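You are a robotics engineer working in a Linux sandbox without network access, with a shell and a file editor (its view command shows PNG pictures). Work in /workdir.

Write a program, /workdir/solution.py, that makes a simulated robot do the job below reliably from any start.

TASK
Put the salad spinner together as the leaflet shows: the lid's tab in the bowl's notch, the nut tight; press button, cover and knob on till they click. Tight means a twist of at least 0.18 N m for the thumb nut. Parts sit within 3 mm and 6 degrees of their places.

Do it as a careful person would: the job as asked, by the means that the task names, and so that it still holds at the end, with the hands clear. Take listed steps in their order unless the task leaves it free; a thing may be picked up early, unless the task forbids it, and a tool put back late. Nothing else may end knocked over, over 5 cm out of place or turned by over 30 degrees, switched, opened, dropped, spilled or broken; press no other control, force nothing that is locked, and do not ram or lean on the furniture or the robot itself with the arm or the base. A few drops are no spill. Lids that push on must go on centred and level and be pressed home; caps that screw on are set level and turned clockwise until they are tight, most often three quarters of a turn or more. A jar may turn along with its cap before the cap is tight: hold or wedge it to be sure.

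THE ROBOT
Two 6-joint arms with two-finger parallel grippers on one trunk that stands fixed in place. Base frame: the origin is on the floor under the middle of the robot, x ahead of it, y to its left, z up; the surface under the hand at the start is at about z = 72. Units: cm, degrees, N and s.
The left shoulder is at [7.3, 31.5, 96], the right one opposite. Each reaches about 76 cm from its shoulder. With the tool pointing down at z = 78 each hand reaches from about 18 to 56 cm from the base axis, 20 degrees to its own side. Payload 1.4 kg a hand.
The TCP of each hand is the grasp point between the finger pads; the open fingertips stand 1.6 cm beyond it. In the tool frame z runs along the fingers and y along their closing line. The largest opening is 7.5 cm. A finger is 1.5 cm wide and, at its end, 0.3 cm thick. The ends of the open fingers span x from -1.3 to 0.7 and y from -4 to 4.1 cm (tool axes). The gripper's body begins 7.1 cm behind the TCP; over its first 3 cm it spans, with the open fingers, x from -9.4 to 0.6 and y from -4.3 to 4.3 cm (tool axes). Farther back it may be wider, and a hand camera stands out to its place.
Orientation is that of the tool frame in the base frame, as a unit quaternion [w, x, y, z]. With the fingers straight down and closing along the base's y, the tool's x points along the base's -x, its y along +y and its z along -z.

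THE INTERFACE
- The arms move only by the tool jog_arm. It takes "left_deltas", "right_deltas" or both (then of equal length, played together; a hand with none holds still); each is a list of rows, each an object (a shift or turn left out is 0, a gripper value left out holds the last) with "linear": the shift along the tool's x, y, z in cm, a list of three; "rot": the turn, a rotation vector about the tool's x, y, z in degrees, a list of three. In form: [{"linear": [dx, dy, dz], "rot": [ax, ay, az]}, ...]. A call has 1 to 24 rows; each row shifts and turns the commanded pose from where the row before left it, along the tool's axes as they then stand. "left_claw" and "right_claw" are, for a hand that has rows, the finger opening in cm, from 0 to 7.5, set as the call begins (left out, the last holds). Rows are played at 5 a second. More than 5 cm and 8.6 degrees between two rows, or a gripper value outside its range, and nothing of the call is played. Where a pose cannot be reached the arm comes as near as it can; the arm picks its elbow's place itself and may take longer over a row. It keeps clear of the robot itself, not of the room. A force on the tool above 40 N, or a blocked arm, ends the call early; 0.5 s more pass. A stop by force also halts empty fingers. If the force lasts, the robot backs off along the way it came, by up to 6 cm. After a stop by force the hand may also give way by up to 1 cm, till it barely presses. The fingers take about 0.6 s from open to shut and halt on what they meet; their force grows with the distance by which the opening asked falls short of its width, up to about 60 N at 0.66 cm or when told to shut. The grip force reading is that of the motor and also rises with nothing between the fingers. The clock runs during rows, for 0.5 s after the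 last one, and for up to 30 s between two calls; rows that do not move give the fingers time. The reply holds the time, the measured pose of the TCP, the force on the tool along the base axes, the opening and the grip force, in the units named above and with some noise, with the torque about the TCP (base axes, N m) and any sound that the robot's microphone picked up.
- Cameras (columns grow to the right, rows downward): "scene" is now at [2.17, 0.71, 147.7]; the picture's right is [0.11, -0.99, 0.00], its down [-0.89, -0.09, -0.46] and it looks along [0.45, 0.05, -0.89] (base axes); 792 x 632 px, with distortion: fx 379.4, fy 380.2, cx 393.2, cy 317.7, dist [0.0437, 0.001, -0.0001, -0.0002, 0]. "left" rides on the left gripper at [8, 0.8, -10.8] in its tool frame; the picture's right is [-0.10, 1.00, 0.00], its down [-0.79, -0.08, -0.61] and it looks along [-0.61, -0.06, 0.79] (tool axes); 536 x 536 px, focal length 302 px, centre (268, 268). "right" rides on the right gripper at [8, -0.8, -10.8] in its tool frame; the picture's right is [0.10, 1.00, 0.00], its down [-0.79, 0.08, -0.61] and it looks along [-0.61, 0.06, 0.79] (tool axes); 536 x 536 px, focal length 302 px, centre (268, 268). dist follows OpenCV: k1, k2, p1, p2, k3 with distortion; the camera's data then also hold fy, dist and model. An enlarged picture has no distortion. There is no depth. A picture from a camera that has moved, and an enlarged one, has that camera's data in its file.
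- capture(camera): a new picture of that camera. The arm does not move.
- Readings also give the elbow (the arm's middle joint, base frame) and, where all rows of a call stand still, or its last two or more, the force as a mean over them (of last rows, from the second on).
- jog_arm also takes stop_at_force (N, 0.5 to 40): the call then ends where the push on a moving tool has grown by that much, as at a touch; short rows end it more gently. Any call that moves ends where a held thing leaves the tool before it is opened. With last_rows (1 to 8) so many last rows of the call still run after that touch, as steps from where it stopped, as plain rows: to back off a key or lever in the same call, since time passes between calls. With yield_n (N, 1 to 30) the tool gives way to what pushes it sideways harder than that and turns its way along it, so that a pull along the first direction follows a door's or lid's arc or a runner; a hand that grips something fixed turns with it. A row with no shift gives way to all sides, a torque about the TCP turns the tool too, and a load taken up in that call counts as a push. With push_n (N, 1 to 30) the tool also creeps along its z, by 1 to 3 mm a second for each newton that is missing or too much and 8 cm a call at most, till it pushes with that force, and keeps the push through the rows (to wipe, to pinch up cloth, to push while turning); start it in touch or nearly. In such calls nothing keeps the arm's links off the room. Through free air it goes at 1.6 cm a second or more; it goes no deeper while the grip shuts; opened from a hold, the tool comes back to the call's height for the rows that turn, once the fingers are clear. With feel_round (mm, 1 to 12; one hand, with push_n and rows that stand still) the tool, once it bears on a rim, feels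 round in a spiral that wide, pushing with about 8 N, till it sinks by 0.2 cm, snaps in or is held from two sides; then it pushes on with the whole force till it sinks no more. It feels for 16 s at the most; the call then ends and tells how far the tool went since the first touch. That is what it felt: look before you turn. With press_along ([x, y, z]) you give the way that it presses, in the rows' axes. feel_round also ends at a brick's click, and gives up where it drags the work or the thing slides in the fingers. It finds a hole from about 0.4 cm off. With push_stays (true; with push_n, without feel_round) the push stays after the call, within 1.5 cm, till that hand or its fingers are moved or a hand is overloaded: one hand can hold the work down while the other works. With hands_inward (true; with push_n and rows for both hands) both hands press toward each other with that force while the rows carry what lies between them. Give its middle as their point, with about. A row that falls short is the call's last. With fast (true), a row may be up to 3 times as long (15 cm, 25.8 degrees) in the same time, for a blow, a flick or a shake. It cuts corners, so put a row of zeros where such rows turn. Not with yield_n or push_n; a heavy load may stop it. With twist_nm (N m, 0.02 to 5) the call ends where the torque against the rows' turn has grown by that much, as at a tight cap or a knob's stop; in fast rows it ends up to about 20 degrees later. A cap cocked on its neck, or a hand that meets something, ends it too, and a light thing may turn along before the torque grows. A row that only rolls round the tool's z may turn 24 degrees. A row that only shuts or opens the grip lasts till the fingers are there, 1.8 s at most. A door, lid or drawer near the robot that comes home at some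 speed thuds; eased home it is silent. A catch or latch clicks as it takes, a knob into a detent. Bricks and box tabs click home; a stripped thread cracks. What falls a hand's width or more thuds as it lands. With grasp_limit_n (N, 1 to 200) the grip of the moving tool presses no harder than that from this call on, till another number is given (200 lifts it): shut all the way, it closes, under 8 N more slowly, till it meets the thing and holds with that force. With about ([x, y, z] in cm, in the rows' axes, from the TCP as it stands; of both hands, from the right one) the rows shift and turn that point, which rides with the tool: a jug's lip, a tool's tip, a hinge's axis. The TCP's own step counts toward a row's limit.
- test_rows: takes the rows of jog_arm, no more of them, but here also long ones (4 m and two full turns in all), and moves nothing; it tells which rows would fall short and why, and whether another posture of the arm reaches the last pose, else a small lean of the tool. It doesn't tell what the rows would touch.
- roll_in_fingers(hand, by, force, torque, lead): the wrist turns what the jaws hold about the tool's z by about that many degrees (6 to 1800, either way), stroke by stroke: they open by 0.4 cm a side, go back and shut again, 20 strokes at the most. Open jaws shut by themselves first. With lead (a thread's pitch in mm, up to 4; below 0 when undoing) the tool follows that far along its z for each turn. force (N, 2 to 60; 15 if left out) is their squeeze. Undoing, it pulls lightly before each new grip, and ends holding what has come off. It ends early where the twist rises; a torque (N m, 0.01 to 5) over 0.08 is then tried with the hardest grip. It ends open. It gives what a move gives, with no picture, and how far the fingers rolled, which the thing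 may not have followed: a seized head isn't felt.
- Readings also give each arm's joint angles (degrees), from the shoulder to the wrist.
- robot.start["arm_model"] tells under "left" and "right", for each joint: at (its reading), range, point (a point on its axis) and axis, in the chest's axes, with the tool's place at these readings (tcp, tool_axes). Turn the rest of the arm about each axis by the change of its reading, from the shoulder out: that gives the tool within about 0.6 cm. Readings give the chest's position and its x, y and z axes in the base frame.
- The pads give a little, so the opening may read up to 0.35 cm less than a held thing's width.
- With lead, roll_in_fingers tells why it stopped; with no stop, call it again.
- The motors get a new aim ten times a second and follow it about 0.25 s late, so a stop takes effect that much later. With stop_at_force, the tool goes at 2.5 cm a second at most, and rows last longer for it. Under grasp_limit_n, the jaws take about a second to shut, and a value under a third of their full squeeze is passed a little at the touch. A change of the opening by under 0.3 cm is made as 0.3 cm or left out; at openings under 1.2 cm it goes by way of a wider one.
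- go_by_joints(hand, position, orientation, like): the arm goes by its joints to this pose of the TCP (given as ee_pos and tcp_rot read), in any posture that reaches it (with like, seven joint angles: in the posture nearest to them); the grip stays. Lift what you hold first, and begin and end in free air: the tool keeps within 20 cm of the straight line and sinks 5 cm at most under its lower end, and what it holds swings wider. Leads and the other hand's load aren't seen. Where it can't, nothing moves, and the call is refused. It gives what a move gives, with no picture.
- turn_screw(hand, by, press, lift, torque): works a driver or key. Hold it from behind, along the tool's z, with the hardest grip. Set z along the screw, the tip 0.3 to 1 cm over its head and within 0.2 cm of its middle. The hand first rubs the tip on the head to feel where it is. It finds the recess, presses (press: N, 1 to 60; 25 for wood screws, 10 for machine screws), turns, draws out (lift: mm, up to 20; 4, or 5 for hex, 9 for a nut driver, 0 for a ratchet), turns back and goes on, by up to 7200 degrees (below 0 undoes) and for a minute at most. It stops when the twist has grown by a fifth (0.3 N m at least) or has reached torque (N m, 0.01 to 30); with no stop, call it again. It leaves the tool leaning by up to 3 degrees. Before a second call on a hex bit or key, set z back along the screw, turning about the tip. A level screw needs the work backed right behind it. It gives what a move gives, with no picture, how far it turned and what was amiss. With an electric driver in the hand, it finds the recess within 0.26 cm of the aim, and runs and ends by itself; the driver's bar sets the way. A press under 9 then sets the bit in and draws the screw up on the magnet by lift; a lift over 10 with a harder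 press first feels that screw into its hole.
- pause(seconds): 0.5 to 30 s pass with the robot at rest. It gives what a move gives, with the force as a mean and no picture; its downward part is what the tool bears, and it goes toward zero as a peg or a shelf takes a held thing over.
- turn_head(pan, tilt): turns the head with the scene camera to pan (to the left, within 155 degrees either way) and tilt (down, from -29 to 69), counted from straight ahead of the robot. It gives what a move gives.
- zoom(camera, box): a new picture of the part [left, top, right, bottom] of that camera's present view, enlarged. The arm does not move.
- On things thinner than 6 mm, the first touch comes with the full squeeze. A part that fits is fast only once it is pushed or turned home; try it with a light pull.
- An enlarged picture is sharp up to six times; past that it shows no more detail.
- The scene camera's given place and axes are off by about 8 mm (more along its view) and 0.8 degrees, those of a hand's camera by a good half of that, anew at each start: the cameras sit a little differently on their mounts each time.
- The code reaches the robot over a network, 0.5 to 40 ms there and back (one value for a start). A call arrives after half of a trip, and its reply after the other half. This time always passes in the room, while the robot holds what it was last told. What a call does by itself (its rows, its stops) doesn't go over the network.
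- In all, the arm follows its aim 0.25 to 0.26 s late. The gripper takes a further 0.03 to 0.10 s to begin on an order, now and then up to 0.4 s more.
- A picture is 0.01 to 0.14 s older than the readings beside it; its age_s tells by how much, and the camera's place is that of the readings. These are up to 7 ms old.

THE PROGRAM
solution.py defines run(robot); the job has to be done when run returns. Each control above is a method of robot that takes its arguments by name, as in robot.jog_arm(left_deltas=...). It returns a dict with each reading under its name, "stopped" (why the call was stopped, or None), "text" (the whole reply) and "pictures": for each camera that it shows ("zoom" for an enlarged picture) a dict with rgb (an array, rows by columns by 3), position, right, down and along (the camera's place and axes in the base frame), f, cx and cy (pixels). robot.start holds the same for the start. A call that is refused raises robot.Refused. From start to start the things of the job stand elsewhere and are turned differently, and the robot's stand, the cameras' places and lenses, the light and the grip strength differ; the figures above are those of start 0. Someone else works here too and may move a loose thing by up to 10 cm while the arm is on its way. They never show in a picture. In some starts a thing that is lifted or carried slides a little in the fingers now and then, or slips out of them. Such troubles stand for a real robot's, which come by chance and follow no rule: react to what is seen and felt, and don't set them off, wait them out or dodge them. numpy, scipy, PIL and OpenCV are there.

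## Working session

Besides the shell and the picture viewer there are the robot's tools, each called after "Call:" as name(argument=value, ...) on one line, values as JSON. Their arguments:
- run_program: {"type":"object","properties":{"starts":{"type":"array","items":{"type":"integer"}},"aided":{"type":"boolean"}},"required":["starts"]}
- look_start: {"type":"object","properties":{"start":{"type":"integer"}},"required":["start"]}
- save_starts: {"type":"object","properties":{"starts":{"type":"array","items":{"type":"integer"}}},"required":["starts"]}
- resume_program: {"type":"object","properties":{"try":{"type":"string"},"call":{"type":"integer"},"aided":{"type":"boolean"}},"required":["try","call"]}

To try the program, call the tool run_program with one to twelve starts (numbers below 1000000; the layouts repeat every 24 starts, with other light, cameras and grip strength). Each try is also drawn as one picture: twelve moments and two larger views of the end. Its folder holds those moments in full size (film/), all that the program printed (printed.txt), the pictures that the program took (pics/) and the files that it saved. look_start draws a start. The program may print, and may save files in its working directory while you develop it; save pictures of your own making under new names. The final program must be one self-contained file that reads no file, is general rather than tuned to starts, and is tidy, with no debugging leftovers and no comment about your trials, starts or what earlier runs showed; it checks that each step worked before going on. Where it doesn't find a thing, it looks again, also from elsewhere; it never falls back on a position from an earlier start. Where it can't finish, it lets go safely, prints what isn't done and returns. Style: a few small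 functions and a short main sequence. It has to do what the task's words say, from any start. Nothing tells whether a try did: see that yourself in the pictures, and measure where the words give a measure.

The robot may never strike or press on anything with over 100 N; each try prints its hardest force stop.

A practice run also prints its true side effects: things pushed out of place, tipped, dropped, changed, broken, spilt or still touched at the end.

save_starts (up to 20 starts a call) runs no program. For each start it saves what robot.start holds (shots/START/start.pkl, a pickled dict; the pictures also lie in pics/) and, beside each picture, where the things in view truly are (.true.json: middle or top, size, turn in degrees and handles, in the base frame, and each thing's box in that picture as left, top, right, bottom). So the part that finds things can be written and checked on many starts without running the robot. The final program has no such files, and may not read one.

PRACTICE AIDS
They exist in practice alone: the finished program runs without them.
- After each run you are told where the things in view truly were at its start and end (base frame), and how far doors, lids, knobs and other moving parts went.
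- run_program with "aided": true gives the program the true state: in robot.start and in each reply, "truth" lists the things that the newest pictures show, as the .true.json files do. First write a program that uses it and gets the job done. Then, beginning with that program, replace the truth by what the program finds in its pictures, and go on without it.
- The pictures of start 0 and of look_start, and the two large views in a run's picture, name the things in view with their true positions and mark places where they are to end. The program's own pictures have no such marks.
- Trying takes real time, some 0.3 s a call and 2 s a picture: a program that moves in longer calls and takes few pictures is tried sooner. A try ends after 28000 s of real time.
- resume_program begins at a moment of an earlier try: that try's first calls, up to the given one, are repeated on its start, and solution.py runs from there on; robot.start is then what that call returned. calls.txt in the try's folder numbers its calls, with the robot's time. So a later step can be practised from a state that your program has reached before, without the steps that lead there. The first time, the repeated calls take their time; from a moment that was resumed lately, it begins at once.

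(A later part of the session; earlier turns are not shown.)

```bash
cd /workdir && cat src/vis.py src/models.py src/parts.py
```

```text
# ---------------------------------------------------------------- shapes and edge fitting

class Shape:
    """Solids given as lofts (rings x points x 3, bottom up, anticlockwise), with their edges.

    A loft that ends on its first ring is a hoop; any other is capped."""

    def __init__(self, *lofts):
        self.lofts = lofts
        ends, normals, triangles = [], [], []
        for loft in lofts:
            hoop = np.allclose(loft[0], loft[-1])
            caps = loft[[-2, 1]] if hoop else loft[[0, -1]] * 0 + loft[[0, -1]].mean(1, keepdims=True)
            a = np.concatenate([caps[:1], loft, caps[1:]])
            b = np.roll(a, -1, axis=1)
            n = unit(np.cross(b[1:] - a[:-1], a[1:] - b[:-1]))
            ends += [np.stack([a[1:-1], b[1:-1]], 2), np.stack([a[1:-2], a[2:-1]], 2)]
            normals += [np.stack([n[:-1], n[1:]], 2), np.stack([np.roll(n, 1, axis=1), n], 2)[1:-1]]
            triangles += [np.stack([a[1:-1], b[1:-1], b[2:]], 2), np.stack([a[:-2], b[1:-1], a[1:-1]], 2)]
        self.ends = np.concatenate([e.reshape(-1, 2, 3) for e in ends])
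        self.normals = np.concatenate([n.reshape(-1, 2, 3) for n in normals])
        self.triangles = np.concatenate([t.reshape(-1, 3, 3) for t in triangles])
        self.sharp = (self.normals[:, 0] * self.normals[:, 1]).sum(1) < 0.82
        self.points = np.concatenate([loft.reshape(-1, 3) for loft in lofts])
        self.middle = (self.points.min(0) + self.points.max(0)) / 2
        self.radius = np.linalg.norm(self.points - self.middle, axis=1).max()


def loft(*rings, at=(0, 0)):
    """Rings are pairs of a flat outline and its height."""
    return np.array([np.c_[np.add(outline, at), np.full(len(outline), z)] for outline, z in rings])


def circle(radius, n=40):
    a = np.arange(n) * 2 * np.pi / n
    return np.reshape(radius, (-1, 1)) * np.c_[np.cos(a), np.sin(a)]


def lathe(*profile, at=(0, 0), n=40):
    return loft(*[(circle(r, n), z) for r, z in profile], at=at)


def hoop(inner, outer, bottom, top, at=(0, 0), n=72):
    return lathe((inner, bottom), (outer, bottom), (outer, top), (inner, top), (inner, bottom), at=at, n=n)


def prism(outline, bottom, top, at=(0, 0)):
    return loft((outline, bottom), (outline, top), at=at)


def oblong(length, width, corner=0.0):
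    signs = np.array([[1, 1], [-1, 1], [-1, -1], [1, -1]])
    centres = signs * [length / 2 - corner, width / 2 - corner]
    if not corner:
        return centres
    arcs = circle(corner, 24)
    return np.concatenate([c + np.roll(arcs, -6 * k, axis=0)[:7] for k, c in enumerate(centres)])


def cog(teeth, flank, phase=0.0):
    """Outline of a gear; the flank lists (radius, half width) from root to tip."""
    half = [(r, np.arcsin(w / r)) for r, w in flank]
    tooth = np.array([(r, -a) for r, a in half] + half[::-1])
    a = (np.arange(teeth)[:, None] * 2 * np.pi / teeth + tooth[:, 1] + np.radians(phase)).ravel()
    return np.tile(tooth[:, 0], teeth)[:, None] * np.c_[np.cos(a), np.sin(a)]


class View:
    """A picture without distortion, and the pose of its camera."""

    def __init__(self, picture, camera=None):
        self.rgb = np.ascontiguousarray(picture['rgb'])
        self.f, self.centre = picture['f'], np.array([picture['cx'], picture['cy']]) - 0.5
        self.size = np.array(self.rgb.shape[1::-1])
        self.camera = camera_pose(picture) if camera is None else camera
        self.eye = self.camera[:3, 3]
        self.smooth = cv2.GaussianBlur(self.rgb.astype(np.float32), (0, 0), 0.8)

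    def moved(self, T):
        self.camera = T @ self.camera
        self.eye = self.camera[:3, 3]
        return self

    def project(self, points):
        p = (points - self.eye) @ self.camera[:3, :3]
        depth = np.maximum(p[..., 2], 0.5)
        return p[..., :2] / depth[..., None] * self.f + self.centre, depth

    def ray(self, pixel):
        return unit(self.camera[:3, :3] @ np.r_[(pixel - self.centre) / self.f, 1])

    def at_height(self, pixel, z):
        ray = self.ray(pixel)
        return self.eye + ray * (z - self.eye[2]) / min(ray[2], -0.02)

    def sample(self, pixels):
        xy = pixels.astype(np.float32)
        return cv2.remap(self.smooth, xy[..., 0], xy[..., 1], cv2.INTER_LINEAR, borderMode=cv2.BORDER_REPLICATE)


def camera_pose(picture):
    axes = np.array([picture['right'], picture['down'], picture['along']], float).T
    return pose(picture['position'], Rotation.from_matrix(axes).as_matrix())


def cross2(a, b):
    return a[..., 0] * b[..., 1] - a[..., 1] * b[..., 0]


def hidden(view, points, triangles):
    """Which points lie behind any of the triangles."""
    uv, depth = view.project(points)
    corners, depths = view.project(triangles)
    area = cross2(corners[:, 1] - corners[:, 0], corners[:, 2] - corners[:, 0])
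    corners, depths, area = corners[area < -1e-6], depths[area < -1e-6], area[area < -1e-6]
    low, high = corners.min(1), corners.max(1)
    u, v = uv[:, :1], uv[:, 1:]
    i, j = np.nonzero((u >= low[:, 0]) & (u <= high[:, 0]) & (v >= low[:, 1]) & (v <= high[:, 1]))
    d = corners[j] - uv[i, None]
    share = cross2(d[:, [1, 2, 0]], d[:, [2, 0, 1]]) / area[j, None]
    covered = (share >= 0).all(1) & ((share / depths[j]).sum(1) * (depth[i] - 0.02) > 1)
    return np.bincount(i[covered], minlength=len(points)) > 0


def outline(view, shape, T, blockers=(), count=700):
    """Points of the shape's creases and contours that the view shows, and their directions."""
    eye = apply(inv(T), view.eye)
    facing = (shape.normals * (eye - shape.ends[:, :1])).sum(2) > 0
    edges = np.nonzero((facing[:, 0] != facing[:, 1]) | (shape.sharp & facing.any(1)))[0]
    uv = view.project(apply(T, shape.ends[edges]))[0]
    near = ((uv.max(1) > 0) & (uv.min(1) < view.size)).all(1)
    length = np.minimum(np.linalg.norm(uv[:, 1] - uv[:, 0], axis=1), 400) * near + 1e-9
    total = np.cumsum(length)
    steps = np.arange(0.5, count) * total[-1] / count
    k = np.searchsorted(total, steps)
    edges, share = edges[k], (total[k] - steps) / length[k]
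    along = shape.ends[edges, 1] - shape.ends[edges, 0]
    points = shape.ends[edges, 0] + along * share[:, None]
    lifted = apply(T, points + 0.012 * unit(shape.normals[edges].sum(1)))
    uv = view.project(lifted)[0]
    seen = ((uv > 3) & (uv < view.size - 4)).all(1)
    for body, place in [*blockers, (shape, T)]:
        seen[seen] = ~hidden(view, lifted[seen], apply(place, body.triangles))
    return points[seen], unit(along[seen])


def edge_offsets(view, points, along, reach):
    """For each point: the edge's normal in the picture, the way to the likeliest edge, its clarity."""
    uv = view.project(points)[0]
    tangent = unit(view.project(points + 0.01 * along)[0] - uv)
    normal = tangent[:, ::-1] * [1, -1]
    step = max(0.7, reach / 10)
    way = np.arange(-int(2.5 * reach / step) - 3, int(2.5 * reach / step) + 4) * step
    line = uv[:, None] + way[:, None] * normal[:, None]
    sides = [view.sample(line + k * (1.5 + step) * tangent[:, None]) for k in (-1, 0, 1)]
    colour = sum(sides) / 3
    rise = np.linalg.norm(colour[:, 2:] - colour[:, :-2], axis=2) / (2 * step) ** 0.6
    slant = np.linalg.norm(sides[2] - sides[0], axis=2)[:, 2:-2] / (2 * step) ** 0.6
    before, peak, after = rise[:, :-2], rise[:, 1:-1], rise[:, 2:]
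    contrast = np.maximum(peak - 0.4 * slant, 0) / (1.2 + 0.012 * colour[:, 2:-2].mean(2))
    clarity = contrast ** 2 / (contrast ** 2 + 1) * ((peak > before) & (peak >= after))
    way = way[2:-2] + 0.5 * step * (after - before) / np.maximum(2 * peak - before - after, 1e-6)
    best = np.argmax(clarity * np.exp(-0.5 * (way / reach) ** 2), axis=1)
    rows = np.arange(len(uv))
    return normal, np.where(clarity[rows, best] > 0, way[rows, best], 0), clarity[rows, best]


def pixel_slopes(view, points, normal, pivot):
    """How far the points move along their normals for a shift, and a turn about the pivot."""
    p = (points - view.eye) @ view.camera[:3, :3]
    g = np.c_[normal, -(normal * p[:, :2]).sum(1) / p[:, 2]] * (view.f / p[:, 2:]) @ view.camera[:3, :3].T
    return np.c_[g, np.cross(points - pivot, g) * np.radians(1)]


def nudged(T, step, pivot):
    return pose(pivot + step[:3], rot(step[3:])) @ pose(-pivot) @ T


def fit(view, shape, T, blockers=(), reach=(12, 6, 3, 1.5), doubt=(1.0, 10.0), count=700):
    """Draw the pose onto the picture's edges. Gives the share of edges that match, and the pose.

    The doubt (cm and degrees, or one for each base axis) tells how far the first pose may be off."""
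    stiffness = np.repeat(1 / np.square(doubt), 6 // len(doubt))
    gone, score = np.zeros(6), 0.0
    for span in reach:
        local, along = outline(view, shape, T, blockers, count)
        if len(local) < 12:
            return 0.0, T
        for _ in range(3):
            points, pivot = apply(T, local), apply(T, shape.middle)
            normal, way, clarity = edge_offsets(view, points, along @ T[:3, :3].T, span)
            slopes, step = pixel_slopes(view, points, normal, pivot), np.zeros(6)
            for scale in (span, 0.6 * span, 0.35 * span):
                weight = clarity / (1 + ((way - slopes @ step) / scale) ** 2) ** 2 / (2 * span) ** 2
                step = np.linalg.solve(slopes.T @ (slopes * weight[:, None]) + np.diag(stiffness),
                                       slopes.T @ (weight * way) - stiffness * gone)
            T, gone = nudged(T, step, pivot), gone + step
        score = np.mean(clarity * np.exp(-0.5 * ((way - slopes @ step) / (0.6 * span)) ** 2))
    return float(score), T


def edge_maps(view, shrink, liking=None):
    """Clarity of edges in a shrunken picture, one spread map for each of eight directions."""
    small = cv2.resize(view.smooth, None, fx=1 / shrink, fy=1 / shrink, interpolation=cv2.INTER_AREA)
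    gx, gy = cv2.Sobel(small, -1, 1, 0) / 4, cv2.Sobel(small, -1, 0, 1) / 4
    xx, yy, xy = (gx * gx).sum(2), (gy * gy).sum(2), (gx * gy).sum(2)
    clarity = (xx + yy) / (xx + yy + (3 + 0.08 * small.mean(2)) ** 2)
    if liking is not None:
        clarity *= cv2.dilate(cv2.resize(liking.astype(np.float32), small.shape[1::-1]), np.ones((3, 3)))
    angle = np.arctan2(2 * xy, xx - yy)
    maps = [clarity * np.maximum(np.cos(angle - k * np.pi / 4), 0) ** 2 for k in range(8)]
    return np.array([cv2.GaussianBlur(cv2.dilate(m.astype(np.float32), np.ones((3, 3))), (0, 0), 1.0) for m in maps])


def search(view, shape, guesses, slack, liking=None, blockers=(), keep=5, doubt=(1.5, 15.0)):
    """Slide each guess up to slack (cm) across the picture, and fit the best. Gives (score, pose), best first."""
    depth = view.project(apply(guesses[0], shape.middle))[1]
    shrink = max(1.5, shape.radius * view.f / depth / 30)
    span = int(slack * view.f / depth / shrink) + 1
    maps = np.pad(edge_maps(view, shrink, liking), ((0, 0), (span, span + 2), (span, span + 2)))
    windows = np.lib.stride_tricks.sliding_window_view(maps, (2 * span + 1, 2 * span + 1), axis=(1, 2))
    found = []
    for T in guesses:
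        local, along = outline(view, shape, T, blockers, 160)
        if len(local) < 10:
            continue
        points = apply(T, local)
        uv = view.project(points)[0]
        way = view.project(points + 0.01 * along @ T[:3, :3].T)[0] - uv
        direction = np.round(np.arctan2(way[:, 0], -way[:, 1]) * 8 / np.pi).astype(int) % 8
        u, v = (uv / shrink).astype(int).T
        scores = windows[direction, v, u].mean(0)
        down, right = np.array(np.unravel_index(scores.argmax(), scores.shape)) - span
        found.append((scores.max(), pose(view.camera[:3, :2] @ [right, down] * shrink * depth / view.f) @ T))
    found.sort(key=first, reverse=True)
    reach = np.geomspace(2.5 * shrink, 1.8, 4)
    fits = [fit(view, shape, T, blockers, reach, doubt, 350) for _, T in found[:keep]]
    return sorted(fits, key=first, reverse=True)


# ---------------------------------------------------------------- the parts, in cm

FINGER = np.array([[[-8.5, 0.18, -7.0], [0.82, 0.18, -7.0], [0.82, 3.0, -7.0], [-8.5, 2.6, -7.0]],
                   [[-4.5, 0.18, -3.0], [0.82, 0.18, -3.5], [0.82, 1.43, -3.5], [-4.5, 1.06, -3.0]],
                   [[-1.59, 0.0, 0.3], [0.79, 0.0, -1.45], [0.79, 0.61, -1.45], [-1.59, 0.35, 0.3]],
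                   [[-0.48, 0.0, 1.43], [0.57, 0.0, 1.44], [0.57, 0.27, 1.44], [-0.48, 0.27, 1.43]]])


def fingertips(opening):
    """The ends of both fingers in the tool frame, as the hand camera sees them."""
    one = FINGER[1:] + [0, opening / 2, 0]
    shape = Shape(one, one[:, ::-1] * [1, -1, 1])
    root = (shape.ends[:, :, 2] < -2.9).all(1)
    shape.normals[root], shape.sharp[root] = 0, False
    return shape


def hand_shape(opening, margin):
    """Fingers, body and camera of a hand, for what they hide."""
    one = FINGER + [0, opening / 2, 0] + margin * np.array([[-1, -1, 1], [1, -1, 1], [1, 1, 1], [-1, 1, 1]])
    return Shape(one, one[:, ::-1] * [1, -1, 1], prism(oblong(10, 9), -26, -7.1, at=(-4.4, 0)))


def crank_outline():
    arc = circle(0.7, 24)
    half = np.concatenate([[5.9, 0.27] + arc[:7], [[1.4, 1.4]], [-0.7, 0.7] + arc[6:13]])
    return np.concatenate([half, half[::-1] * [1, -1]])


def plug(outline, z, at=(0, 0), depth=0.2):
    """The mouth of a hole at this height."""
    return prism(outline, *sorted((z - depth, z)), at=at)


AXLE, BOSS, PIN = (3.456, 0), (-6.0, 0), (5.5, 0)
SHAFT = [lathe((0.77, 0), (0.77, 2.45), (0.62, 2.6)), prism(oblong(0.79, 0.79), 2.6, 4.0)]
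SHAPES = {
    'bowl': Shape(lathe((8.03, 0), (8.03, 0.37), (9.49, 9.93), (7.6, 1.8), (7.1, 0.9), (6.2, 0.45), (0.01, 0.4), n=72),
                  lathe((1.4, 0.55), (1.4, 1.05)), lathe((0.5, 1.05), (0.5, 2.35), (0.1, 2.75), n=24),
                  np.array([[[-1.27, y, 8.97], [0, y, 7.34], [1.27, y, 8.97]] for y in (-9.43, -9.46)])),
    'basket': Shape(lathe((7.06, 0), (8.25, 6.52), (8.45, 6.52), (8.45, 7.39), (7.99, 7.39), (7.99, 6.52), (6.7, 1.8),
                          (6.3, 0.9), (5.5, 0.3), (0.01, 0.1), n=72), lathe((1.3, 0.3), (1.3, 1.08)), plug(circle(0.56), 1.08)),
    'drive plate': Shape(lathe((8.45, -0.3), (8.45, 0), n=72), *SHAFT,
                         *[apply(turn(z=45 * k), prism(oblong(6.58, 0.16), 0, 0.13, at=(4.49, 0))) for k in range(8)]),
    'lid': Shape(lathe((9.7, -0.4), (9.7, 0), n=72), plug(circle(1.22), 0), lathe((0.9, 0), (0.9, 0.85), at=AXLE),
                 lathe((0.38, 0.85), (0.38, 5.38), (0.29, 5.48), at=AXLE, n=24),
                 lathe((1.5, 0), (1.5, 1.4), at=BOSS), plug(circle(1.2), 1.4, BOSS),
                 *[prism(oblong(2.36, 0.2), 0, 0.32, at=(x, y)) for x in (-0.4, 4.23) for y in (-3.11, 3.11)],
                 prism(oblong(2.0, 1.15), -0.8, 0, at=(0, -9.5))),
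    'bush': Shape(lathe((1.15, 0), (1.15, 0.6)), lathe((1.6, 0.6), (1.6, 1.4)), plug(circle(0.853), 1.4),
                  plug(circle(0.853), 0, depth=-0.2)),
    'small gear': Shape(prism(cog(12, [(0.88, 0.155), (1.12, 0.125), (1.323, 0.054)]), 0, 0.9), lathe((0.88, 0.9), (0.88, 1.7)),
                        plug(oblong(0.886, 0.886), 1.7), plug(oblong(0.886, 0.886), 0, depth=-0.2)),
    'large gear': Shape(prism(cog(24, [(1.997, 0.154), (2.25, 0.124), (2.443, 0.053)], 7.5), 0, 0.9), lathe((1.02, 0.9), (1.02, 2.6)),
                        prism(oblong(1.4, 1.4), 2.6, 3.5), plug(circle(0.443, 24), 3.5), plug(circle(0.443, 24), 0, depth=-0.2)),
    'button': Shape(lathe((0.85, 0), (1.0, 0.15), (1.0, 1.42)), lathe((1.4, 1.42), (1.4, 2.31), (0.7, 2.48), (0.01, 2.5))),
    'cover': Shape(loft((oblong(8.7, 5.8, 1.13), 0), (oblong(8.7, 5.8, 1.13), 2.9), (oblong(8.1, 5.2, 0.83), 3.2)),
                   plug(circle(1.12), 3.2, (1.41, 0)), plug(oblong(8.2, 5.3, 0.88), 0, depth=-0.2)),
    'crank': Shape(prism(crank_outline(), 0, 0.9), plug(oblong(1.5, 1.5), 0.9), plug(oblong(1.5, 1.5), 0, depth=-0.2),
                   lathe((0.4, 0.9), (0.4, 2.48), (0.28, 2.6), at=PIN, n=24)),
    'nut': Shape(lathe((1.31, 0), (1.31, 1.2), (1.11, 1.5)), plug(circle(0.45, 24), 0, depth=-0.2)),
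    'knob': Shape(lathe((1.09, 0), (1.09, 1.8), (1.245, 2.6), (1.095, 3.1), (0.57, 3.3)), plug(circle(0.55, 24), 0, depth=-0.2)),
}


TABLE, BOARD = 72.0, 72.8
# Windows of hue, saturation and brightness (as a multiple of the picture's median).
COLOURS = {'white': ((-99, 199), (-1, 55), (1.12, 9)), 'black': ((-99, 199), (-1, 100), (0, 0.58)),
           'green': ((35, 68), (100, 999), (0.3, 9)), 'yellow': ((17.5, 30), (165, 999), (0.4, 9)),
           'orange': ((7, 16.5), (172, 999), (0.5, 9)), 'red': ((-8, 6), (140, 999), (0.4, 9))}
SPOKES = {'drive plate': 8, 'small gear': 12, 'large gear': 24}
# Turns after which a part looks nearly, but not quite, the same.
TWINS = {'drive plate': (0, 45), 'lid': (0, -8, 8), 'small gear': (0, 30, 60), 'large gear': range(0, 90, 15), 'cover': (0, 180)}
ROUND = range(0, 360, 15)


class Part:
    """What is known of a part.

    blob: core radius, outer radius and height of its patch of colour; period: the turn that leaves it unchanged (0 if round);
    leaning, lying: the tilts at which it may be found on an edge or on its side;
    holds: (point where the fingertips may cross it, headings of the hand, width), best first;
    mate, seat: the part that carries it, and its origin in that part's frame;
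    gates: heights over the seat where it must be centred, and how well;
    drop: how far over the seat it may be let go."""

    def __init__(self, name, colour=None, blob=None, period=0, leaning=(), lying=(), holds=(), mate=None, seat=None, gates=(), drop=0.1):
        self.name, self.shape, self.colour, self.blob = name, SHAPES[name], colour, blob
        self.period, self.leaning, self.lying = period, leaning, lying
        self.mate, self.seat, self.gates, self.drop = mate, seat, gates, drop
        self.big = self.shape.radius > 6
        self.pose, self.placed = None, False
        grips = [(pose(point) @ hand_pose((0, 0, 0), heading, lean) @ pose([-0.2, 0, max(abs(lean) - 45, 0) / 50 - 1.44]),
                  width, 0.6 * point_rank) for point_rank, (points, headings, width) in enumerate(holds)
                 for point, heading in zip(np.broadcast_to(points, (len(headings), 3)), headings) for lean in range(-180, 180, 5)]
        self.grips = [np.array(column) for column in zip(*grips)]

    def attitudes(self):
        """The ways it may be turned as it lies about."""
        spins = np.arange(3) * 120 / SPOKES[self.name] if self.name in SPOKES else np.arange(0, self.period or 1, 15)
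        flat = [turn(y=angle) @ turn(z=spin) for angle in ([0] if self.big else [0, 180]) for spin in spins]
        leaning = [turn(z=a) @ turn(y=angle) @ turn(z=spin - a) for angle in self.leaning
                   for a in range(0, 360, 60 if angle < 25 else 30) for spin in spins]
        lying = [turn(z=a) @ turn(y=angle) @ turn(z=spin) for angle in self.lying
                 for a in range(0, 360, 30) for spin in (spins if self.period < 360 else (0, 90, 180, 270))]
        return flat + leaning + lying

    def odds(self, T):
        """Parts mostly stand upright."""
        return 1.0 if tilt(T) < 4 or self.name == 'knob' else 0.85 if self.name == 'crank' and tilt(T) > 40 else 0.96


def make_parts():
    """The parts in the leaflet's order."""
    rim = [[apply(turn(z=a), (0, y, z)) for a in ROUND for y in (8.22, -8.22)] for z in (6.45, 6.7)]
    parts = [
        Part('bowl'),
        Part('basket', 'green', (7.0, 15.0, 4.0), holds=[(points, np.repeat(ROUND, 2), 0.46) for points in rim],
             mate='bowl', seat=(0, 0, 0.9), gates=[(9.0, 0.5), (1.9, 0.15)], drop=1.3),
        Part('drive plate', 'white', (7.0, 13.0, 1.7), 90,
             holds=[((0, 0, 1.0), ROUND, 1.54), ((0, 0, 1.7), ROUND, 1.54), ((0, 0, 2.9), ROUND, 0.8)],
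             mate='bowl', seat=(0, 0, 8.72), gates=[(2.3, 0.25), (0.8, 0.12)], drop=0.2),
        Part('lid', 'white', (8.0, 14.0, 1.8), 360,
             holds=[((*AXLE, 2.0), ROUND, 0.76), ((*AXLE, 3.2), ROUND, 0.76), ((*BOSS, 0.5), ROUND, 3.0)],
             mate='bowl', seat=(0, 0, 10.29), gates=[(3.0, 0.25), (0.8, 0.12)], drop=0.2),
        Part('bush', 'black', (1.7, 3.5, 1.2), 0, (20, 40), (90,), [((0, 0, 0.7), ROUND, 3.2), ((0, 0, 0.95), ROUND, 3.2)],
             mate='lid', seat=(0, 0, -0.6), gates=[(3.05, 0.12), (1.65, 0.1)], drop=0.3),
        Part('small gear', 'yellow', (1.3, 3.0, 1.2), 90, (20, 38), (70, 112),
             [((0, 0, 0.42), ROUND, 2.6), ((0, 0, 0.6), ROUND, 2.6), ((0, 0, 1.15), ROUND, 1.76)],
             mate='drive plate', seat=(0, 0, 2.6), gates=[(1.4, 0.03)], drop=0.3),
        Part('large gear', 'orange', (2.5, 5.0, 1.5), 90, (17,), (120,), [((0, 0, 1.4), ROUND, 2.04), ((0, 0, 1.9), ROUND, 2.04)],
             mate='lid', seat=(*AXLE, 0.85), gates=[(4.63, 0.06), (1.1, 0.1)], drop=0.2),
        Part('button', 'red', (1.6, 3.5, 1.6), 0, (30, 100), (73,), [((0, 0, 1.45), ROUND, 2.8), ((0, 0, 0.8), ROUND, 2.8)],
             mate='lid', seat=(*BOSS, 0.2), gates=[(1.2, 0.1)], drop=0.4),
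        Part('cover', 'green', (4.0, 8.0, 2.5), 360, (9,), (90,), [((0, 0, 1.5), (0, 180), 5.8), ((0, 0, 2.1), (0, 180), 5.8)],
             mate='lid', seat=(AXLE[0] - 1.41, 0, 0), gates=[(5.5, 0.4), (2.6, 0.2), (1.75, 0.07)], drop=0.3),
        Part('crank', 'white', (2.2, 6.0, 1.2), 360, (18,), (90, 163), [((0.6, 0, 0.42), (0, 180), 2.8), ((0.6, 0, 0.6), (0, 180), 2.8)],
             mate='large gear', seat=(0, 0, 2.6), gates=[(2.05, 0.15), (0.9, 0.03)], drop=0.2),
        Part('nut', 'black', (1.5, 3.5, 1.2), 0, (18, 35), (90,), [((0, 0, 0.45), ROUND, 2.6), ((0, 0, 0.7), ROUND, 2.6)],
             mate='lid', seat=(*AXLE, 4.37), gates=[(1.15, 0.06)], drop=0.8),
        Part('knob', 'green', (1.6, 3.8, 1.7), 0, (60, 110), (86,), [((0, 0, 1.2), ROUND, 2.4), ((0, 0, 1.8), ROUND, 2.4)],
             mate='crank', seat=(*PIN, 0.9), gates=[(1.7, 0.08)], drop=0.6)]
    return {part.name: part for part in parts}
```

```bash
cd /workdir && cat src/survey.py src/plan.py src/debug.py build.py dev.py show.py
```

```text
# ---------------------------------------------------------------- finding the parts

def likeness(view, colour):
    """Which pixels of the view have this colour."""
    hsv = cv2.cvtColor(view.smooth / 255, cv2.COLOR_RGB2HSV) * [0.5, 255, 1]
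    hsv[..., 0] = (hsv[..., 0] + 20) % 180 - 20
    hsv[..., 2] /= np.median(hsv[..., 2])
    low, high = np.transpose(COLOURS[colour])
    return ((hsv > low) & (hsv < high)).all(2)


def silhouette(view, shape, T):
    mask = np.zeros(view.rgb.shape[:2], np.uint8)
    for corners in np.clip(view.project(apply(T, shape.triangles))[0], -3000, 3000).round().astype(np.int32):
        cv2.fillConvexPoly(mask, corners, 1)
    return mask


def blobs(view, part, known):
    """Places on the table with a patch of the part's colour and size, likeliest first."""
    if part.name == 'bowl':
        guesses = [pose([x, y, TABLE]) for x in (40, 52, 64) for y in range(-48, 49, 12)]
        fits = search(view, part.shape, guesses, 7, keep=8, doubt=(1.0, 0.5))
        return [view.at_height(view.project(apply(T, part.shape.middle))[0], TABLE + part.shape.middle[2]) for _, T in fits]
    if part.colour == 'white':
        mask = view.smooth.min(2) / np.median(view.smooth.max(2))
    else:
        mask = likeness(view, part.colour).astype(np.float32)
    for other in known:
        if other.colour == part.colour:
            mask[cv2.dilate(silhouette(view, other.shape, other.pose), np.ones((5, 5))) > 0] = np.median(mask)
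    core, around, height = part.blob
    x, y = np.mgrid[15:90:0.3, -78:78:0.3]
    grid = np.dstack([x, y, np.full_like(x, TABLE + height)])
    uv = view.project(grid)[0].astype(np.float32)
    plan = cv2.GaussianBlur(cv2.remap(mask, uv[..., 0], uv[..., 1], cv2.INTER_LINEAR), (0, 0), core / 0.6)
    ring = [np.roll(plan, shift, (0, 1)) for shift in circle(around / 0.3, 12).round().astype(int)]
    response = (plan - np.sort(ring, axis=0)[-3]) * (x > 23) * (x < 78)
    peaks = (response >= cv2.dilate(response, np.ones((int(around * 4) | 1,) * 2))) & (response > 0.08)
    return grid[peaks][np.argsort(-response[peaks])]


def resting(part, attitude, x, y, floor):
    """The part's pose, so turned, with its middle over (x, y) and its lowest point on the floor."""
    points, middle = apply(attitude, part.shape.points), apply(attitude, part.shape.middle)
    return pose([x - middle[0], y - middle[1], floor - points[:, 2].min()]) @ attitude


def overlap(view, part, T, liking, blockers):
    """How well the part's colour fills its silhouette and ends with it; 1 where colour tells nothing."""
    if part.big or part.colour == 'white':
        return 1.0
    inside = silhouette(view, part.shape, T)
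    width = int(0.25 * view.f / view.project(T[:3, 3])[1]) + 2
    around = cv2.dilate(inside, np.ones((2 * width + 1,) * 2)) > 0
    for body, place in blockers:
        if body not in SHAPES.values():
            around &= silhouette(view, body, place) == 0
    inside, liking = (inside > 0) & around, liking & around
    return min(1.0, 0.25 + (inside & liking).sum() / max(1, (inside | liking).sum()))


def polish(view, shape, T, blockers, doubt):
    """Fit afresh from poses close by, since edges that lie close together are easily mistaken."""
    best = fit(view, shape, T, blockers, (3, 1.8), doubt)
    for _ in range(3):
        score, T = best
        pivot = apply(T, shape.middle)
        depth = view.project(pivot)[1]
        size = min(0.03 * shape.radius + 0.04, 8 * depth / view.f)
        axes = np.array([*view.camera[:3, :2].T, unit(pivot - view.eye) * min(depth / shape.radius, 3 * doubt[0] / size)])
        for shift in np.r_[axes, -axes, 2 * axes[2:], -2 * axes[2:]] * size:
            best = max(best, fit(view, shape, pose(shift) @ T, blockers, (4, 2.5, 1.8), doubt, 400), key=first)
        if best[0] < score + 0.02:
            break
    return best


def match(view, part, guesses, slack, doubt, blockers=(), twins=True):
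    """The best fit near any of the guesses, as (score, pose); edges and colour both count."""
    liking = None if part.big else likeness(view, part.colour)
    fits = search(view, part.shape, guesses, slack, liking, blockers, 5 if part.big else 10, doubt)
    if not fits:
        return 0.0, guesses[0]
    T = max(fits, key=lambda item: item[0] * overlap(view, part, item[1], liking, blockers) * part.odds(item[1]))[1]
    if part.name == 'bowl':
        T = mark_turn(view, T)
    score, T = polish(view, part.shape, T, blockers, doubt)
    if twins and part.name in TWINS:
        twins = [T @ turn(z=a) for a in TWINS[part.name]]
        score, T = max((fit(view, part.shape, P, blockers, (6, 3, 1.8), doubt, 1500) for P in twins), key=first)
    return score * overlap(view, part, T, liking, blockers), T


def mark_turn(view, T):
    """Turn the bowl's pose so that its mark lies on the green triangle under the notch."""
    green = cv2.GaussianBlur(likeness(view, 'green').astype(np.float32), (0, 0), 3)
    poses = [T @ turn(z=a) for a in range(0, 360, 2)]
    probes = [[0, -9.4, 8.4], [-1.5, -9.2, 7.6], [1.5, -9.2, 7.6], [0, -9.4, 9.6]]
    uv = view.project(np.array([apply(P, probes) for P in poses]))[0].astype(np.float32)
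    seen = cv2.remap(green, uv[..., 0], uv[..., 1], cv2.INTER_LINEAR)
    return poses[np.argmax(seen[:, 0] - seen[:, 1:].max(1))]


def locate(view, part, spot, floors, doubt):
    """Fit the part, however it lies on one of the floors, to the patch of colour at the spot."""
    pixel, guesses = view.project(spot)[0], []
    for floor in floors:
        for attitude in part.attitudes():
            level = apply(resting(part, attitude, 0, 0, floor), part.shape.middle)[2]
            guesses.append(resting(part, attitude, *view.at_height(pixel, level)[:2], floor))
    return match(view, part, guesses, min(4.0, 0.8 + 0.7 * part.shape.radius), doubt)


# ---------------------------------------------------------------- choosing how to take a part

def solids(things):
    """Each loft of the (shape, pose, wall) things as a box with round corners; with a wall, as a tube."""
    frames, sizes = [], []
    for shape, T, wall in things:
        for points in (piece.reshape(-1, 3) for piece in shape.lofts):
            middle, half = (points.max(0) + points.min(0)) / 2, np.ptp(points, axis=0) / 2
            corner = (half[:2].sum() - np.abs(points - middle)[:, :2].sum(1).max()) / (2 - np.sqrt(2))
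            frames.append(inv(T @ pose(middle)))
            sizes.append([*half, min(corner, *half[:2]), wall or 99])
    return np.array(frames), np.array(sizes)


def hand_points(opening):
    """Points on the hand and on its camera's line of sight, each with the room it needs."""
    shares = np.r_[0:2:0.2, 2:3.01:0.125]
    rings = np.array([np.interp(shares, range(4), column) for column in FINGER.reshape(4, -1).T]).T.reshape(-1, 4, 3)
    one = np.concatenate([rings[:, a] + (rings[:, b] - rings[:, a]) * s for a, b in ((0, 1), (3, 2)) for s in np.linspace(0, 1, 4)])
    one = np.c_[one + [0, opening / 2, 0], 0.1 + 0.1 * np.maximum(-one[:, 2], 0)]
    body = [[x, y, z, 1.5] for x in (-9.4, -6, -2.7, 0.6) for y in (-4.3, -1.5, 1.5, 4.3) for z in (-7.5, -11, -15)]
    camera = [[8.5, 0, -11.4, 3.1], [4, 0, -10.5, 2.0], *([8 * s, 0, -10.8 * s, 0.2] for s in (0.35, 0.5, 0.65, 0.8))]
    return np.concatenate([one, one * [1, -1, 1, 1], body, camera])


def room(T, hand, obstacles, floor):
    """How far the hand, in this pose, stays clear of the obstacles and of the floor."""
    points, need = apply(T, hand[:, :3]), hand[:, 3]
    frames, sizes = obstacles
    near = np.linalg.norm(frames[:, :3] @ T[:, 3], axis=1) < np.linalg.norm(sizes[:, :3], axis=1) + 20
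    frames, sizes = frames[near], sizes[near, None]
    d = np.abs(points @ frames[:, :3, :3].transpose(0, 2, 1) + frames[:, None, :3, 3]) - sizes[..., :3]
    flat = d[..., :2] + sizes[..., 3:4]
    side = np.linalg.norm(np.maximum(flat, 0), axis=2) + np.minimum(flat.max(2), 0) - sizes[..., 3]
    side = np.maximum(side, -side - sizes[..., 4])
    distance = np.hypot(np.maximum(side, 0), np.maximum(d[..., 2], 0)) + np.minimum(np.maximum(side, d[..., 2]), 0)
    ground = points[:, 2] - np.where(need > 1.4, BOARD, floor)
    return (np.minimum(distance.min(0, initial=99), ground) - need).min()


def strain(q):
    """How awkward these joint angles are; endless near their limits."""
    cost = (q[..., 4] / 45) ** 2 + (q[..., 5] / 65) ** 2 + (np.maximum(-30 - q[..., 2], 0) / 16) ** 2
    return np.where(((q > LOW + 6) & (q < HIGH - 6)).all(-1), cost, np.inf)


class Move:
    """A way to take a part from where it lies to a goal."""

    def __init__(self, cost, arm, grip, width, goal):
        self.cost, self.arm, self.grip, self.width, self.goal = cost, arm, grip, width, goal


def best_move(arms, part, start, goals, obstacles, on_table=False):
    """The least awkward move with room for the hand at both ends, or None."""
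    grips, widths, costs = part.grips
    own = [(part.shape, start, None)] * (part.name != 'basket')
    at_start, at_goal = solids(obstacles + own), solids(obstacles)
    floor = apply(start, part.shape.points)[:, 2].min()
    if min(abs(tilt(start) - flat) for flat in (0, 180, *part.lying)) > 4:
        floor += 0.6
    options = []
    for arm in arms:
        here = costs + strain(arm.joints(start @ grips)) + 9 * np.maximum(0.8 + (start @ grips)[:, 2, 2], 0) ** 2
        usable = np.nonzero(np.isfinite(here) & ((start @ grips)[:, 2, 2] < -0.3))[0]
        ends = np.array(goals)[:, None] @ grips[usable]
        there = strain(arm.joints(ends)) + 9 * np.maximum(0.8 + ends[..., 2, 2], 0) ** 2
        options += [(here[usable[k]] + there[g, k], arm, usable[k], g) for g, k in zip(*np.nonzero(np.isfinite(there)))]
    options.sort(key=first)
    known = {}

    def clear(T, opening, things, ground):
        key = (np.round(T, 2) + 0.0).tobytes(), opening, id(things)
        if key not in known:
            known[key] = room(T, hand_points_at(opening), things, ground)
        return known[key]

    best = None
    for cost, arm, k, g in options:
        if best and cost > best.cost:
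            break
        taking = clear(start @ grips[k], min(widths[k] + 1.4, 7.5), at_start, floor)
        if taking < 0:
            continue
        leaving = 1.0 if part.name == 'basket' and not on_table else clear(
            rise(0.1 if on_table else part.drop) @ goals[g] @ grips[k], widths[k] + 0.7, at_goal, TABLE)
        if leaving < 0:
            continue
        cost += 3 * max(0.15 - taking, 0) + 3 * max(0.15 - leaving, 0)
        if not best or cost < best.cost:
            best = Move(cost, arm, grips[k], widths[k], goals[g])
    return best


hand_points_at = functools.lru_cache(None)(hand_points)
import pickle, time, base64, os, traceback
np.set_printoptions(precision=2, suppress=True, linewidth=220)
DBG = dict(level=LEVEL_VALUE, t=0.0, calls=0, views=[], moves=[], robot=None, t0=time.time(), stop=STOP_VALUE, log=open('log.txt', 'w'))


def dbg(*args, level=1):
    if level <= DBG['level']:
        print('%4d %4.0f' % (DBG['calls'], DBG['t']), *[('%.2f' % a if isinstance(a, float) else a) for a in args], flush=True, file=DBG['log'])


def dbg_pose(T):
    return '(%.2f %.2f %.2f t%.1f y%.1f)' % (*T[:3, 3], tilt(T), yaw_of(T))


def dbg_reply(arm, reply):
    known = ('t:', 'left_', 'right_', 'chest', 'head pan', 'truth')
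    extra = [l[:300] for l in reply['text'].splitlines() if l.strip() and not l.startswith(known) and 'joints allow' not in l]
    DBG['moves'].append(dict(call=DBG['calls'], side=arm.side, aim=inverse(arm.side, arm.aim), q=arm.q, load=arm.load and arm.load.name,
                             **{k[len(arm.side) + 1:]: v for k, v in reply.items() if k.startswith(arm.side + '_')}))
    if extra or reply['stopped']:
        dbg('   REPLY', reply['stopped'], extra, reply[arm.side + '_ft_force'])


def dbg_view(name, view, items, blockers=()):
    small = view.rgb[:, :, ::-1].copy()
    for n, (sh, T) in enumerate(items):
        P, _ = outline(view, sh, T, [x for m, x in enumerate(items) if m != n] + list(blockers), 350)
        for u in view.project(apply(T, P))[0]:
            cv2.circle(small, (int(u[0] * 16), int(u[1] * 16)), 12, [(255, 0, 0), (255, 0, 255), (255, 255, 0), (0, 0, 255)][n % 4], -1, cv2.LINE_AA, 4)
    text = '%d %s' % (DBG['calls'], name)
    cv2.putText(small, text, (3, 18), 0, 0.6, (0, 0, 0), 3); cv2.putText(small, text, (3, 18), 0, 0.6, (255, 255, 255), 1)
    cv2.imwrite('v%04d_%s.jpg' % (DBG['calls'], name.split(':')[0].replace(' ', '_')), small, [1, 80])
    names = {id(s): n for n, s in SHAPES.items()}
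    DBG['views'].append(dict(call=DBG['calls'], name=name, camera=view.camera, f=view.f, centre=view.centre, items=[(names.get(id(s)), T) for s, T in items],
                             blockers=[(names.get(id(s)), T) for s, T in blockers], arms=[(a.pose, a.opening, a.q) for a in DBG['job'].arms]))


def dbg_truth(name=None):
    r = DBG['robot'].last
    for t in r.get('truth', []):
        if name and name in t['name']:
            dbg('   TRUTH', t['name'], t['centre'], t.get('tilt'), t.get('yaw'))


class DbgRobot:
    def __init__(self, robot, start=None):
        self._r, self.start, self.Refused, self.last = robot, start or robot.start, robot.Refused, robot.start

    def __getattr__(self, name):
        f = getattr(self._r, name)

        def call(**kw):
            DBG['calls'] += 1
            r = self.last = f(**kw)
            DBG['t'] = r.get('t', DBG['t'])
            return r
        return call


def dbg_checkpoint(job, name, move=None):
    start = dict(DBG['robot'].start)
    start['pictures'] = {k: {**v, 'rgb': v['rgb'].shape} for k, v in start['pictures'].items()}
    start.pop('truth', None); start.pop('arm_model', None); start['text'] = ''
    simple = lambda o: {k: v for k, v in vars(o).items() if k not in ('robot', 'camera', 'reply') and isinstance(v, (np.ndarray, float, int, bool, str, type(None)))}
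    state = dict(start=start, calls=DBG['calls'], head=(job.head.pose, job.head.camera.f, job.head.camera.centre, job.head.camera.size), arms=[simple(a) for a in job.arms],
                 parts={n: dict(pose=p.pose, placed=p.placed) for n, p in job.parts.items()}, name=name,
                 move=move and (move.arm.load.name, move.arm.side, move.grip, move.width, move.goal))
    pickle.dump(state, open('ck_%s.pkl' % name.replace(' ', '_'), 'wb'))
    dbg('== checkpoint', name, 'real %.0f' % (time.time() - DBG['t0']))
    if name == DBG['stop']:
        raise KeyboardInterrupt


def dbg_begin(job):
    DBG['job'] = job


def dbg_main(run_job):
    def run(robot):
        try:
            if RESUME_VALUE:
                state = pickle.loads(base64.b64decode(RESUME_VALUE))
                start = state['start']
                start['pictures'] = {k: {**v, 'rgb': np.zeros(v['rgb'], np.uint8)} for k, v in start['pictures'].items()}
                r = DBG['robot'] = DbgRobot(robot, start)
                DBG['calls'] = state['calls']
                job = Job(r)
                job.head = Head.__new__(Head)
                job.head.camera = Camera(r, 'scene', start['pictures']['scene'])
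                job.head.pose, job.head.camera.f, job.head.camera.centre, job.head.camera.size = state['head']
                for a, s in zip(job.arms, state['arms']):
                    vars(a).update(s)
                for n, s in state['parts'].items():
                    vars(job.parts[n]).update(s)
                DBG['job'] = job
                job.move = None
                if state.get('move'):
                    n, side, grip, width, goal = state['move']
                    arm = job.arms[side == 'right']
                    arm.load, job.move = job.parts[n], Move(0, arm, grip, width, goal)
                    if 'experiment' not in globals():
                        job.put(arm.load, job.move)
                        job.inspect(job.parts[n])
                        dbg_checkpoint(job, n)
                (experiment if 'experiment' in globals() else Job.assemble)(job)
            else:
                DBG['robot'] = DbgRobot(robot)
                run_job(DBG['robot'])
        except KeyboardInterrupt:
            print('stopped early')
        except Exception:
            print(traceback.format_exc()[-500:])
        finally:
            pickle.dump(DBG['views'], open('views.pkl', 'wb'))
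            pickle.dump(DBG['moves'], open('moves.pkl', 'wb'))
            print('real time %.0f s, cpu %.0f s, calls %d' % (time.time() - DBG['t0'], time.process_time(), DBG['calls']))
    return run


run = dbg_main(run)
"""python build.py [final] [level=N] [stop=NAME] [resume=RUN/ck_x.pkl] [exp=FILE]"""
import sys,re,base64,pickle,glob
opt=dict(a.split('=') if '=' in a else (a,1) for a in sys.argv[1:])
text=''.join(open(f'/workdir/src/{k}.py').read() for k in ('kin','vis','models','parts','survey','arm','plan','job'))
if 'final' in opt:
    text=''.join(l for l in text.splitlines(True) if not re.match(r'\s*dbg(_\w+)?\(',l))
    assert 'dbg' not in text
else:
    res=None
    if 'resume' in opt:
        run,name=opt['resume'].split('/'); f=glob.glob(f'/workdir/runs/{run}*/ck_{name}.pkl')[0]; raw=open(f,'rb').read(); res=base64.b64encode(raw).decode()
        print('resume try',f.split('/')[-2],'call',pickle.loads(raw)['calls'])
    if 'exp' in opt: text+='\n\n'+open(f'/workdir/src/{opt["exp"]}.py').read()
    text+='\n\nRESUME_VALUE = %r\n'%res+open('/workdir/src/debug.py').read().replace('LEVEL_VALUE',str(opt.get('level',1))).replace('STOP_VALUE',repr(opt.get('stop')))
compile(text,'solution','exec'); open('/workdir/solution.py','w').write(text)
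import pickle,sys,glob,json,time,os
_src=lambda *n:exec(compile(''.join(open(f'/workdir/src/{k}.py').read() for k in n),'src','exec'),globals())
_src('kin','vis')
from mont import mont
from plot import plot
np.set_printoptions(precision=2,suppress=True,linewidth=200)
def draw(view,items,blockers=(),k=1.0,txt=None,flip=False,gain=1.0):
    im=cv2.resize(np.clip(view.rgb[:,:,::-1]*float(gain),0,255).astype(np.uint8),None,fx=k,fy=k,interpolation=cv2.INTER_CUBIC if k>1 else cv2.INTER_AREA)
    for n,(sh,T) in enumerate(items):
        P,_=outline(view,sh,T,[x for m,x in enumerate(items) if m!=n]+list(blockers),900)
        for u in (view.project(apply(T,P))[0]+0.5)*k-0.5: cv2.circle(im,(int(u[0]*16),int(u[1]*16)),10,[(255,0,0),(255,0,255),(255,255,0),(0,0,255)][n%4],-1,cv2.LINE_AA,4)
    if flip: im=im[::-1,::-1].copy()
    if txt: cv2.putText(im,txt,(3,14),0,0.45,(0,0,0),3); cv2.putText(im,txt,(3,14),0,0.45,(255,255,255),1)
    return im
def surveys(): return {int(f.split('start')[1].split('/')[0]):pickle.load(open(f,'rb')) for f in sorted(glob.glob('/workdir/runs/01[012]_start*/log.pkl'))}

NAMES={'bowl':'spinner bowl','basket':'spinner basket','drive plate':'drive plate','lid':'spinner lid','bush':'bearing bush','small gear':'small gear','large gear':'large gear','button':'brake button','cover':'gear cover','crank':'crank arm','nut':'thumb nut','knob':'crank knob'}
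ORI={'crank':(-2.6,0,-1.3),'lid':(0,0.2,-2.25),'drive plate':(0,0,-1.55)}
def true_poses(n,t):
    o=pose(ORI.get(n,(0,0,-t['size'][2]/2))); y=t.get('yaw',-90)
    if not t.get('tilt'): return [pose(t['centre'])@turn(z=y)@o]
    out=[]
    for a in range(0,360,15):
        R=turn(z=a)@turn(y=t['tilt']); b=np.arange(0,360,2.0)
        e=[abs(wrap(np.degrees(np.arctan2(*(R@turn(z=k))[1::-1,0]))-y)) for k in b]
        out.append(pose(t['centre'])@R@turn(z=b[np.argmin(e)])@o)
    return out
def load_run(run):
    """views of a run: dict call -> (View, record)"""
    d=glob.glob(f'/workdir/runs/{run}*')[0]; calls=[int(l.split()[0]) for l in open(d+'/calls.txt') if l.split()[-1]=='zoom']
    pics=sorted(glob.glob(d+'/pics/*_zoom.png'),key=lambda f:int(f.split('/')[-1].split('_')[0])); m=dict(zip(calls[::-1],pics[::-1]))
    recs={r['call']:r for r in pickle.load(open(d+'/views.pkl','rb'))}
    def get(call):
        r=recs[call]; return View(dict(rgb=cv2.imread(m[call])[:,:,::-1],f=r['f'],cx=r['centre'][0]+0.5,cy=r['centre'][1]+0.5),r['camera']),r
    return recs,get
def state(run,name): return pickle.load(open(glob.glob(f'/workdir/runs/{run}*/ck_{name}.pkl')[0],'rb'))
def dp(T): return '(%.2f %.2f %.2f t%.1f y%.1f)' % (*T[:3, 3], tilt(T), yaw_of(T))
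_src('models','parts','survey','arm','plan')
"""python show.py RUN pattern|from-to [cols] [size]: montage of annotated views"""
import sys,glob,cv2,re
from mont import mont
run=glob.glob(f'/workdir/runs/{sys.argv[1]}*')[0]; fs=[]
for pat in sys.argv[2].split(','):
    m=re.fullmatch(r'(\d+)(?:-(\d+))?',pat)
    fs+=[f for f in sorted(glob.glob(run+'/v*.jpg')) if (int(m[1])<=int(f.split('/')[-1][1:5])<=int(m[2] or m[1]) if m else pat in f.split('/')[-1])]
cols=int(sys.argv[3]) if len(sys.argv)>3 else 4; size=int(sys.argv[4]) if len(sys.argv)>4 else 400
n=cols*(1600//size) if len(sys.argv)<6 else int(sys.argv[5])
if len(fs)>n: fs=[fs[round(i*(len(fs)-1)/(n-1))] for i in range(n)]
ims=[cv2.imread(f) for f in fs]; ims=[cv2.resize(i,None,fx=size/i.shape[1],fy=size/i.shape[1],interpolation=cv2.INTER_AREA) for i in ims]
ims=[cv2.copyMakeBorder(i,0,size-i.shape[0],0,0,0) for i in ims]
mont(ims,'/workdir/v/a.png',cols); print(len(fs))
```

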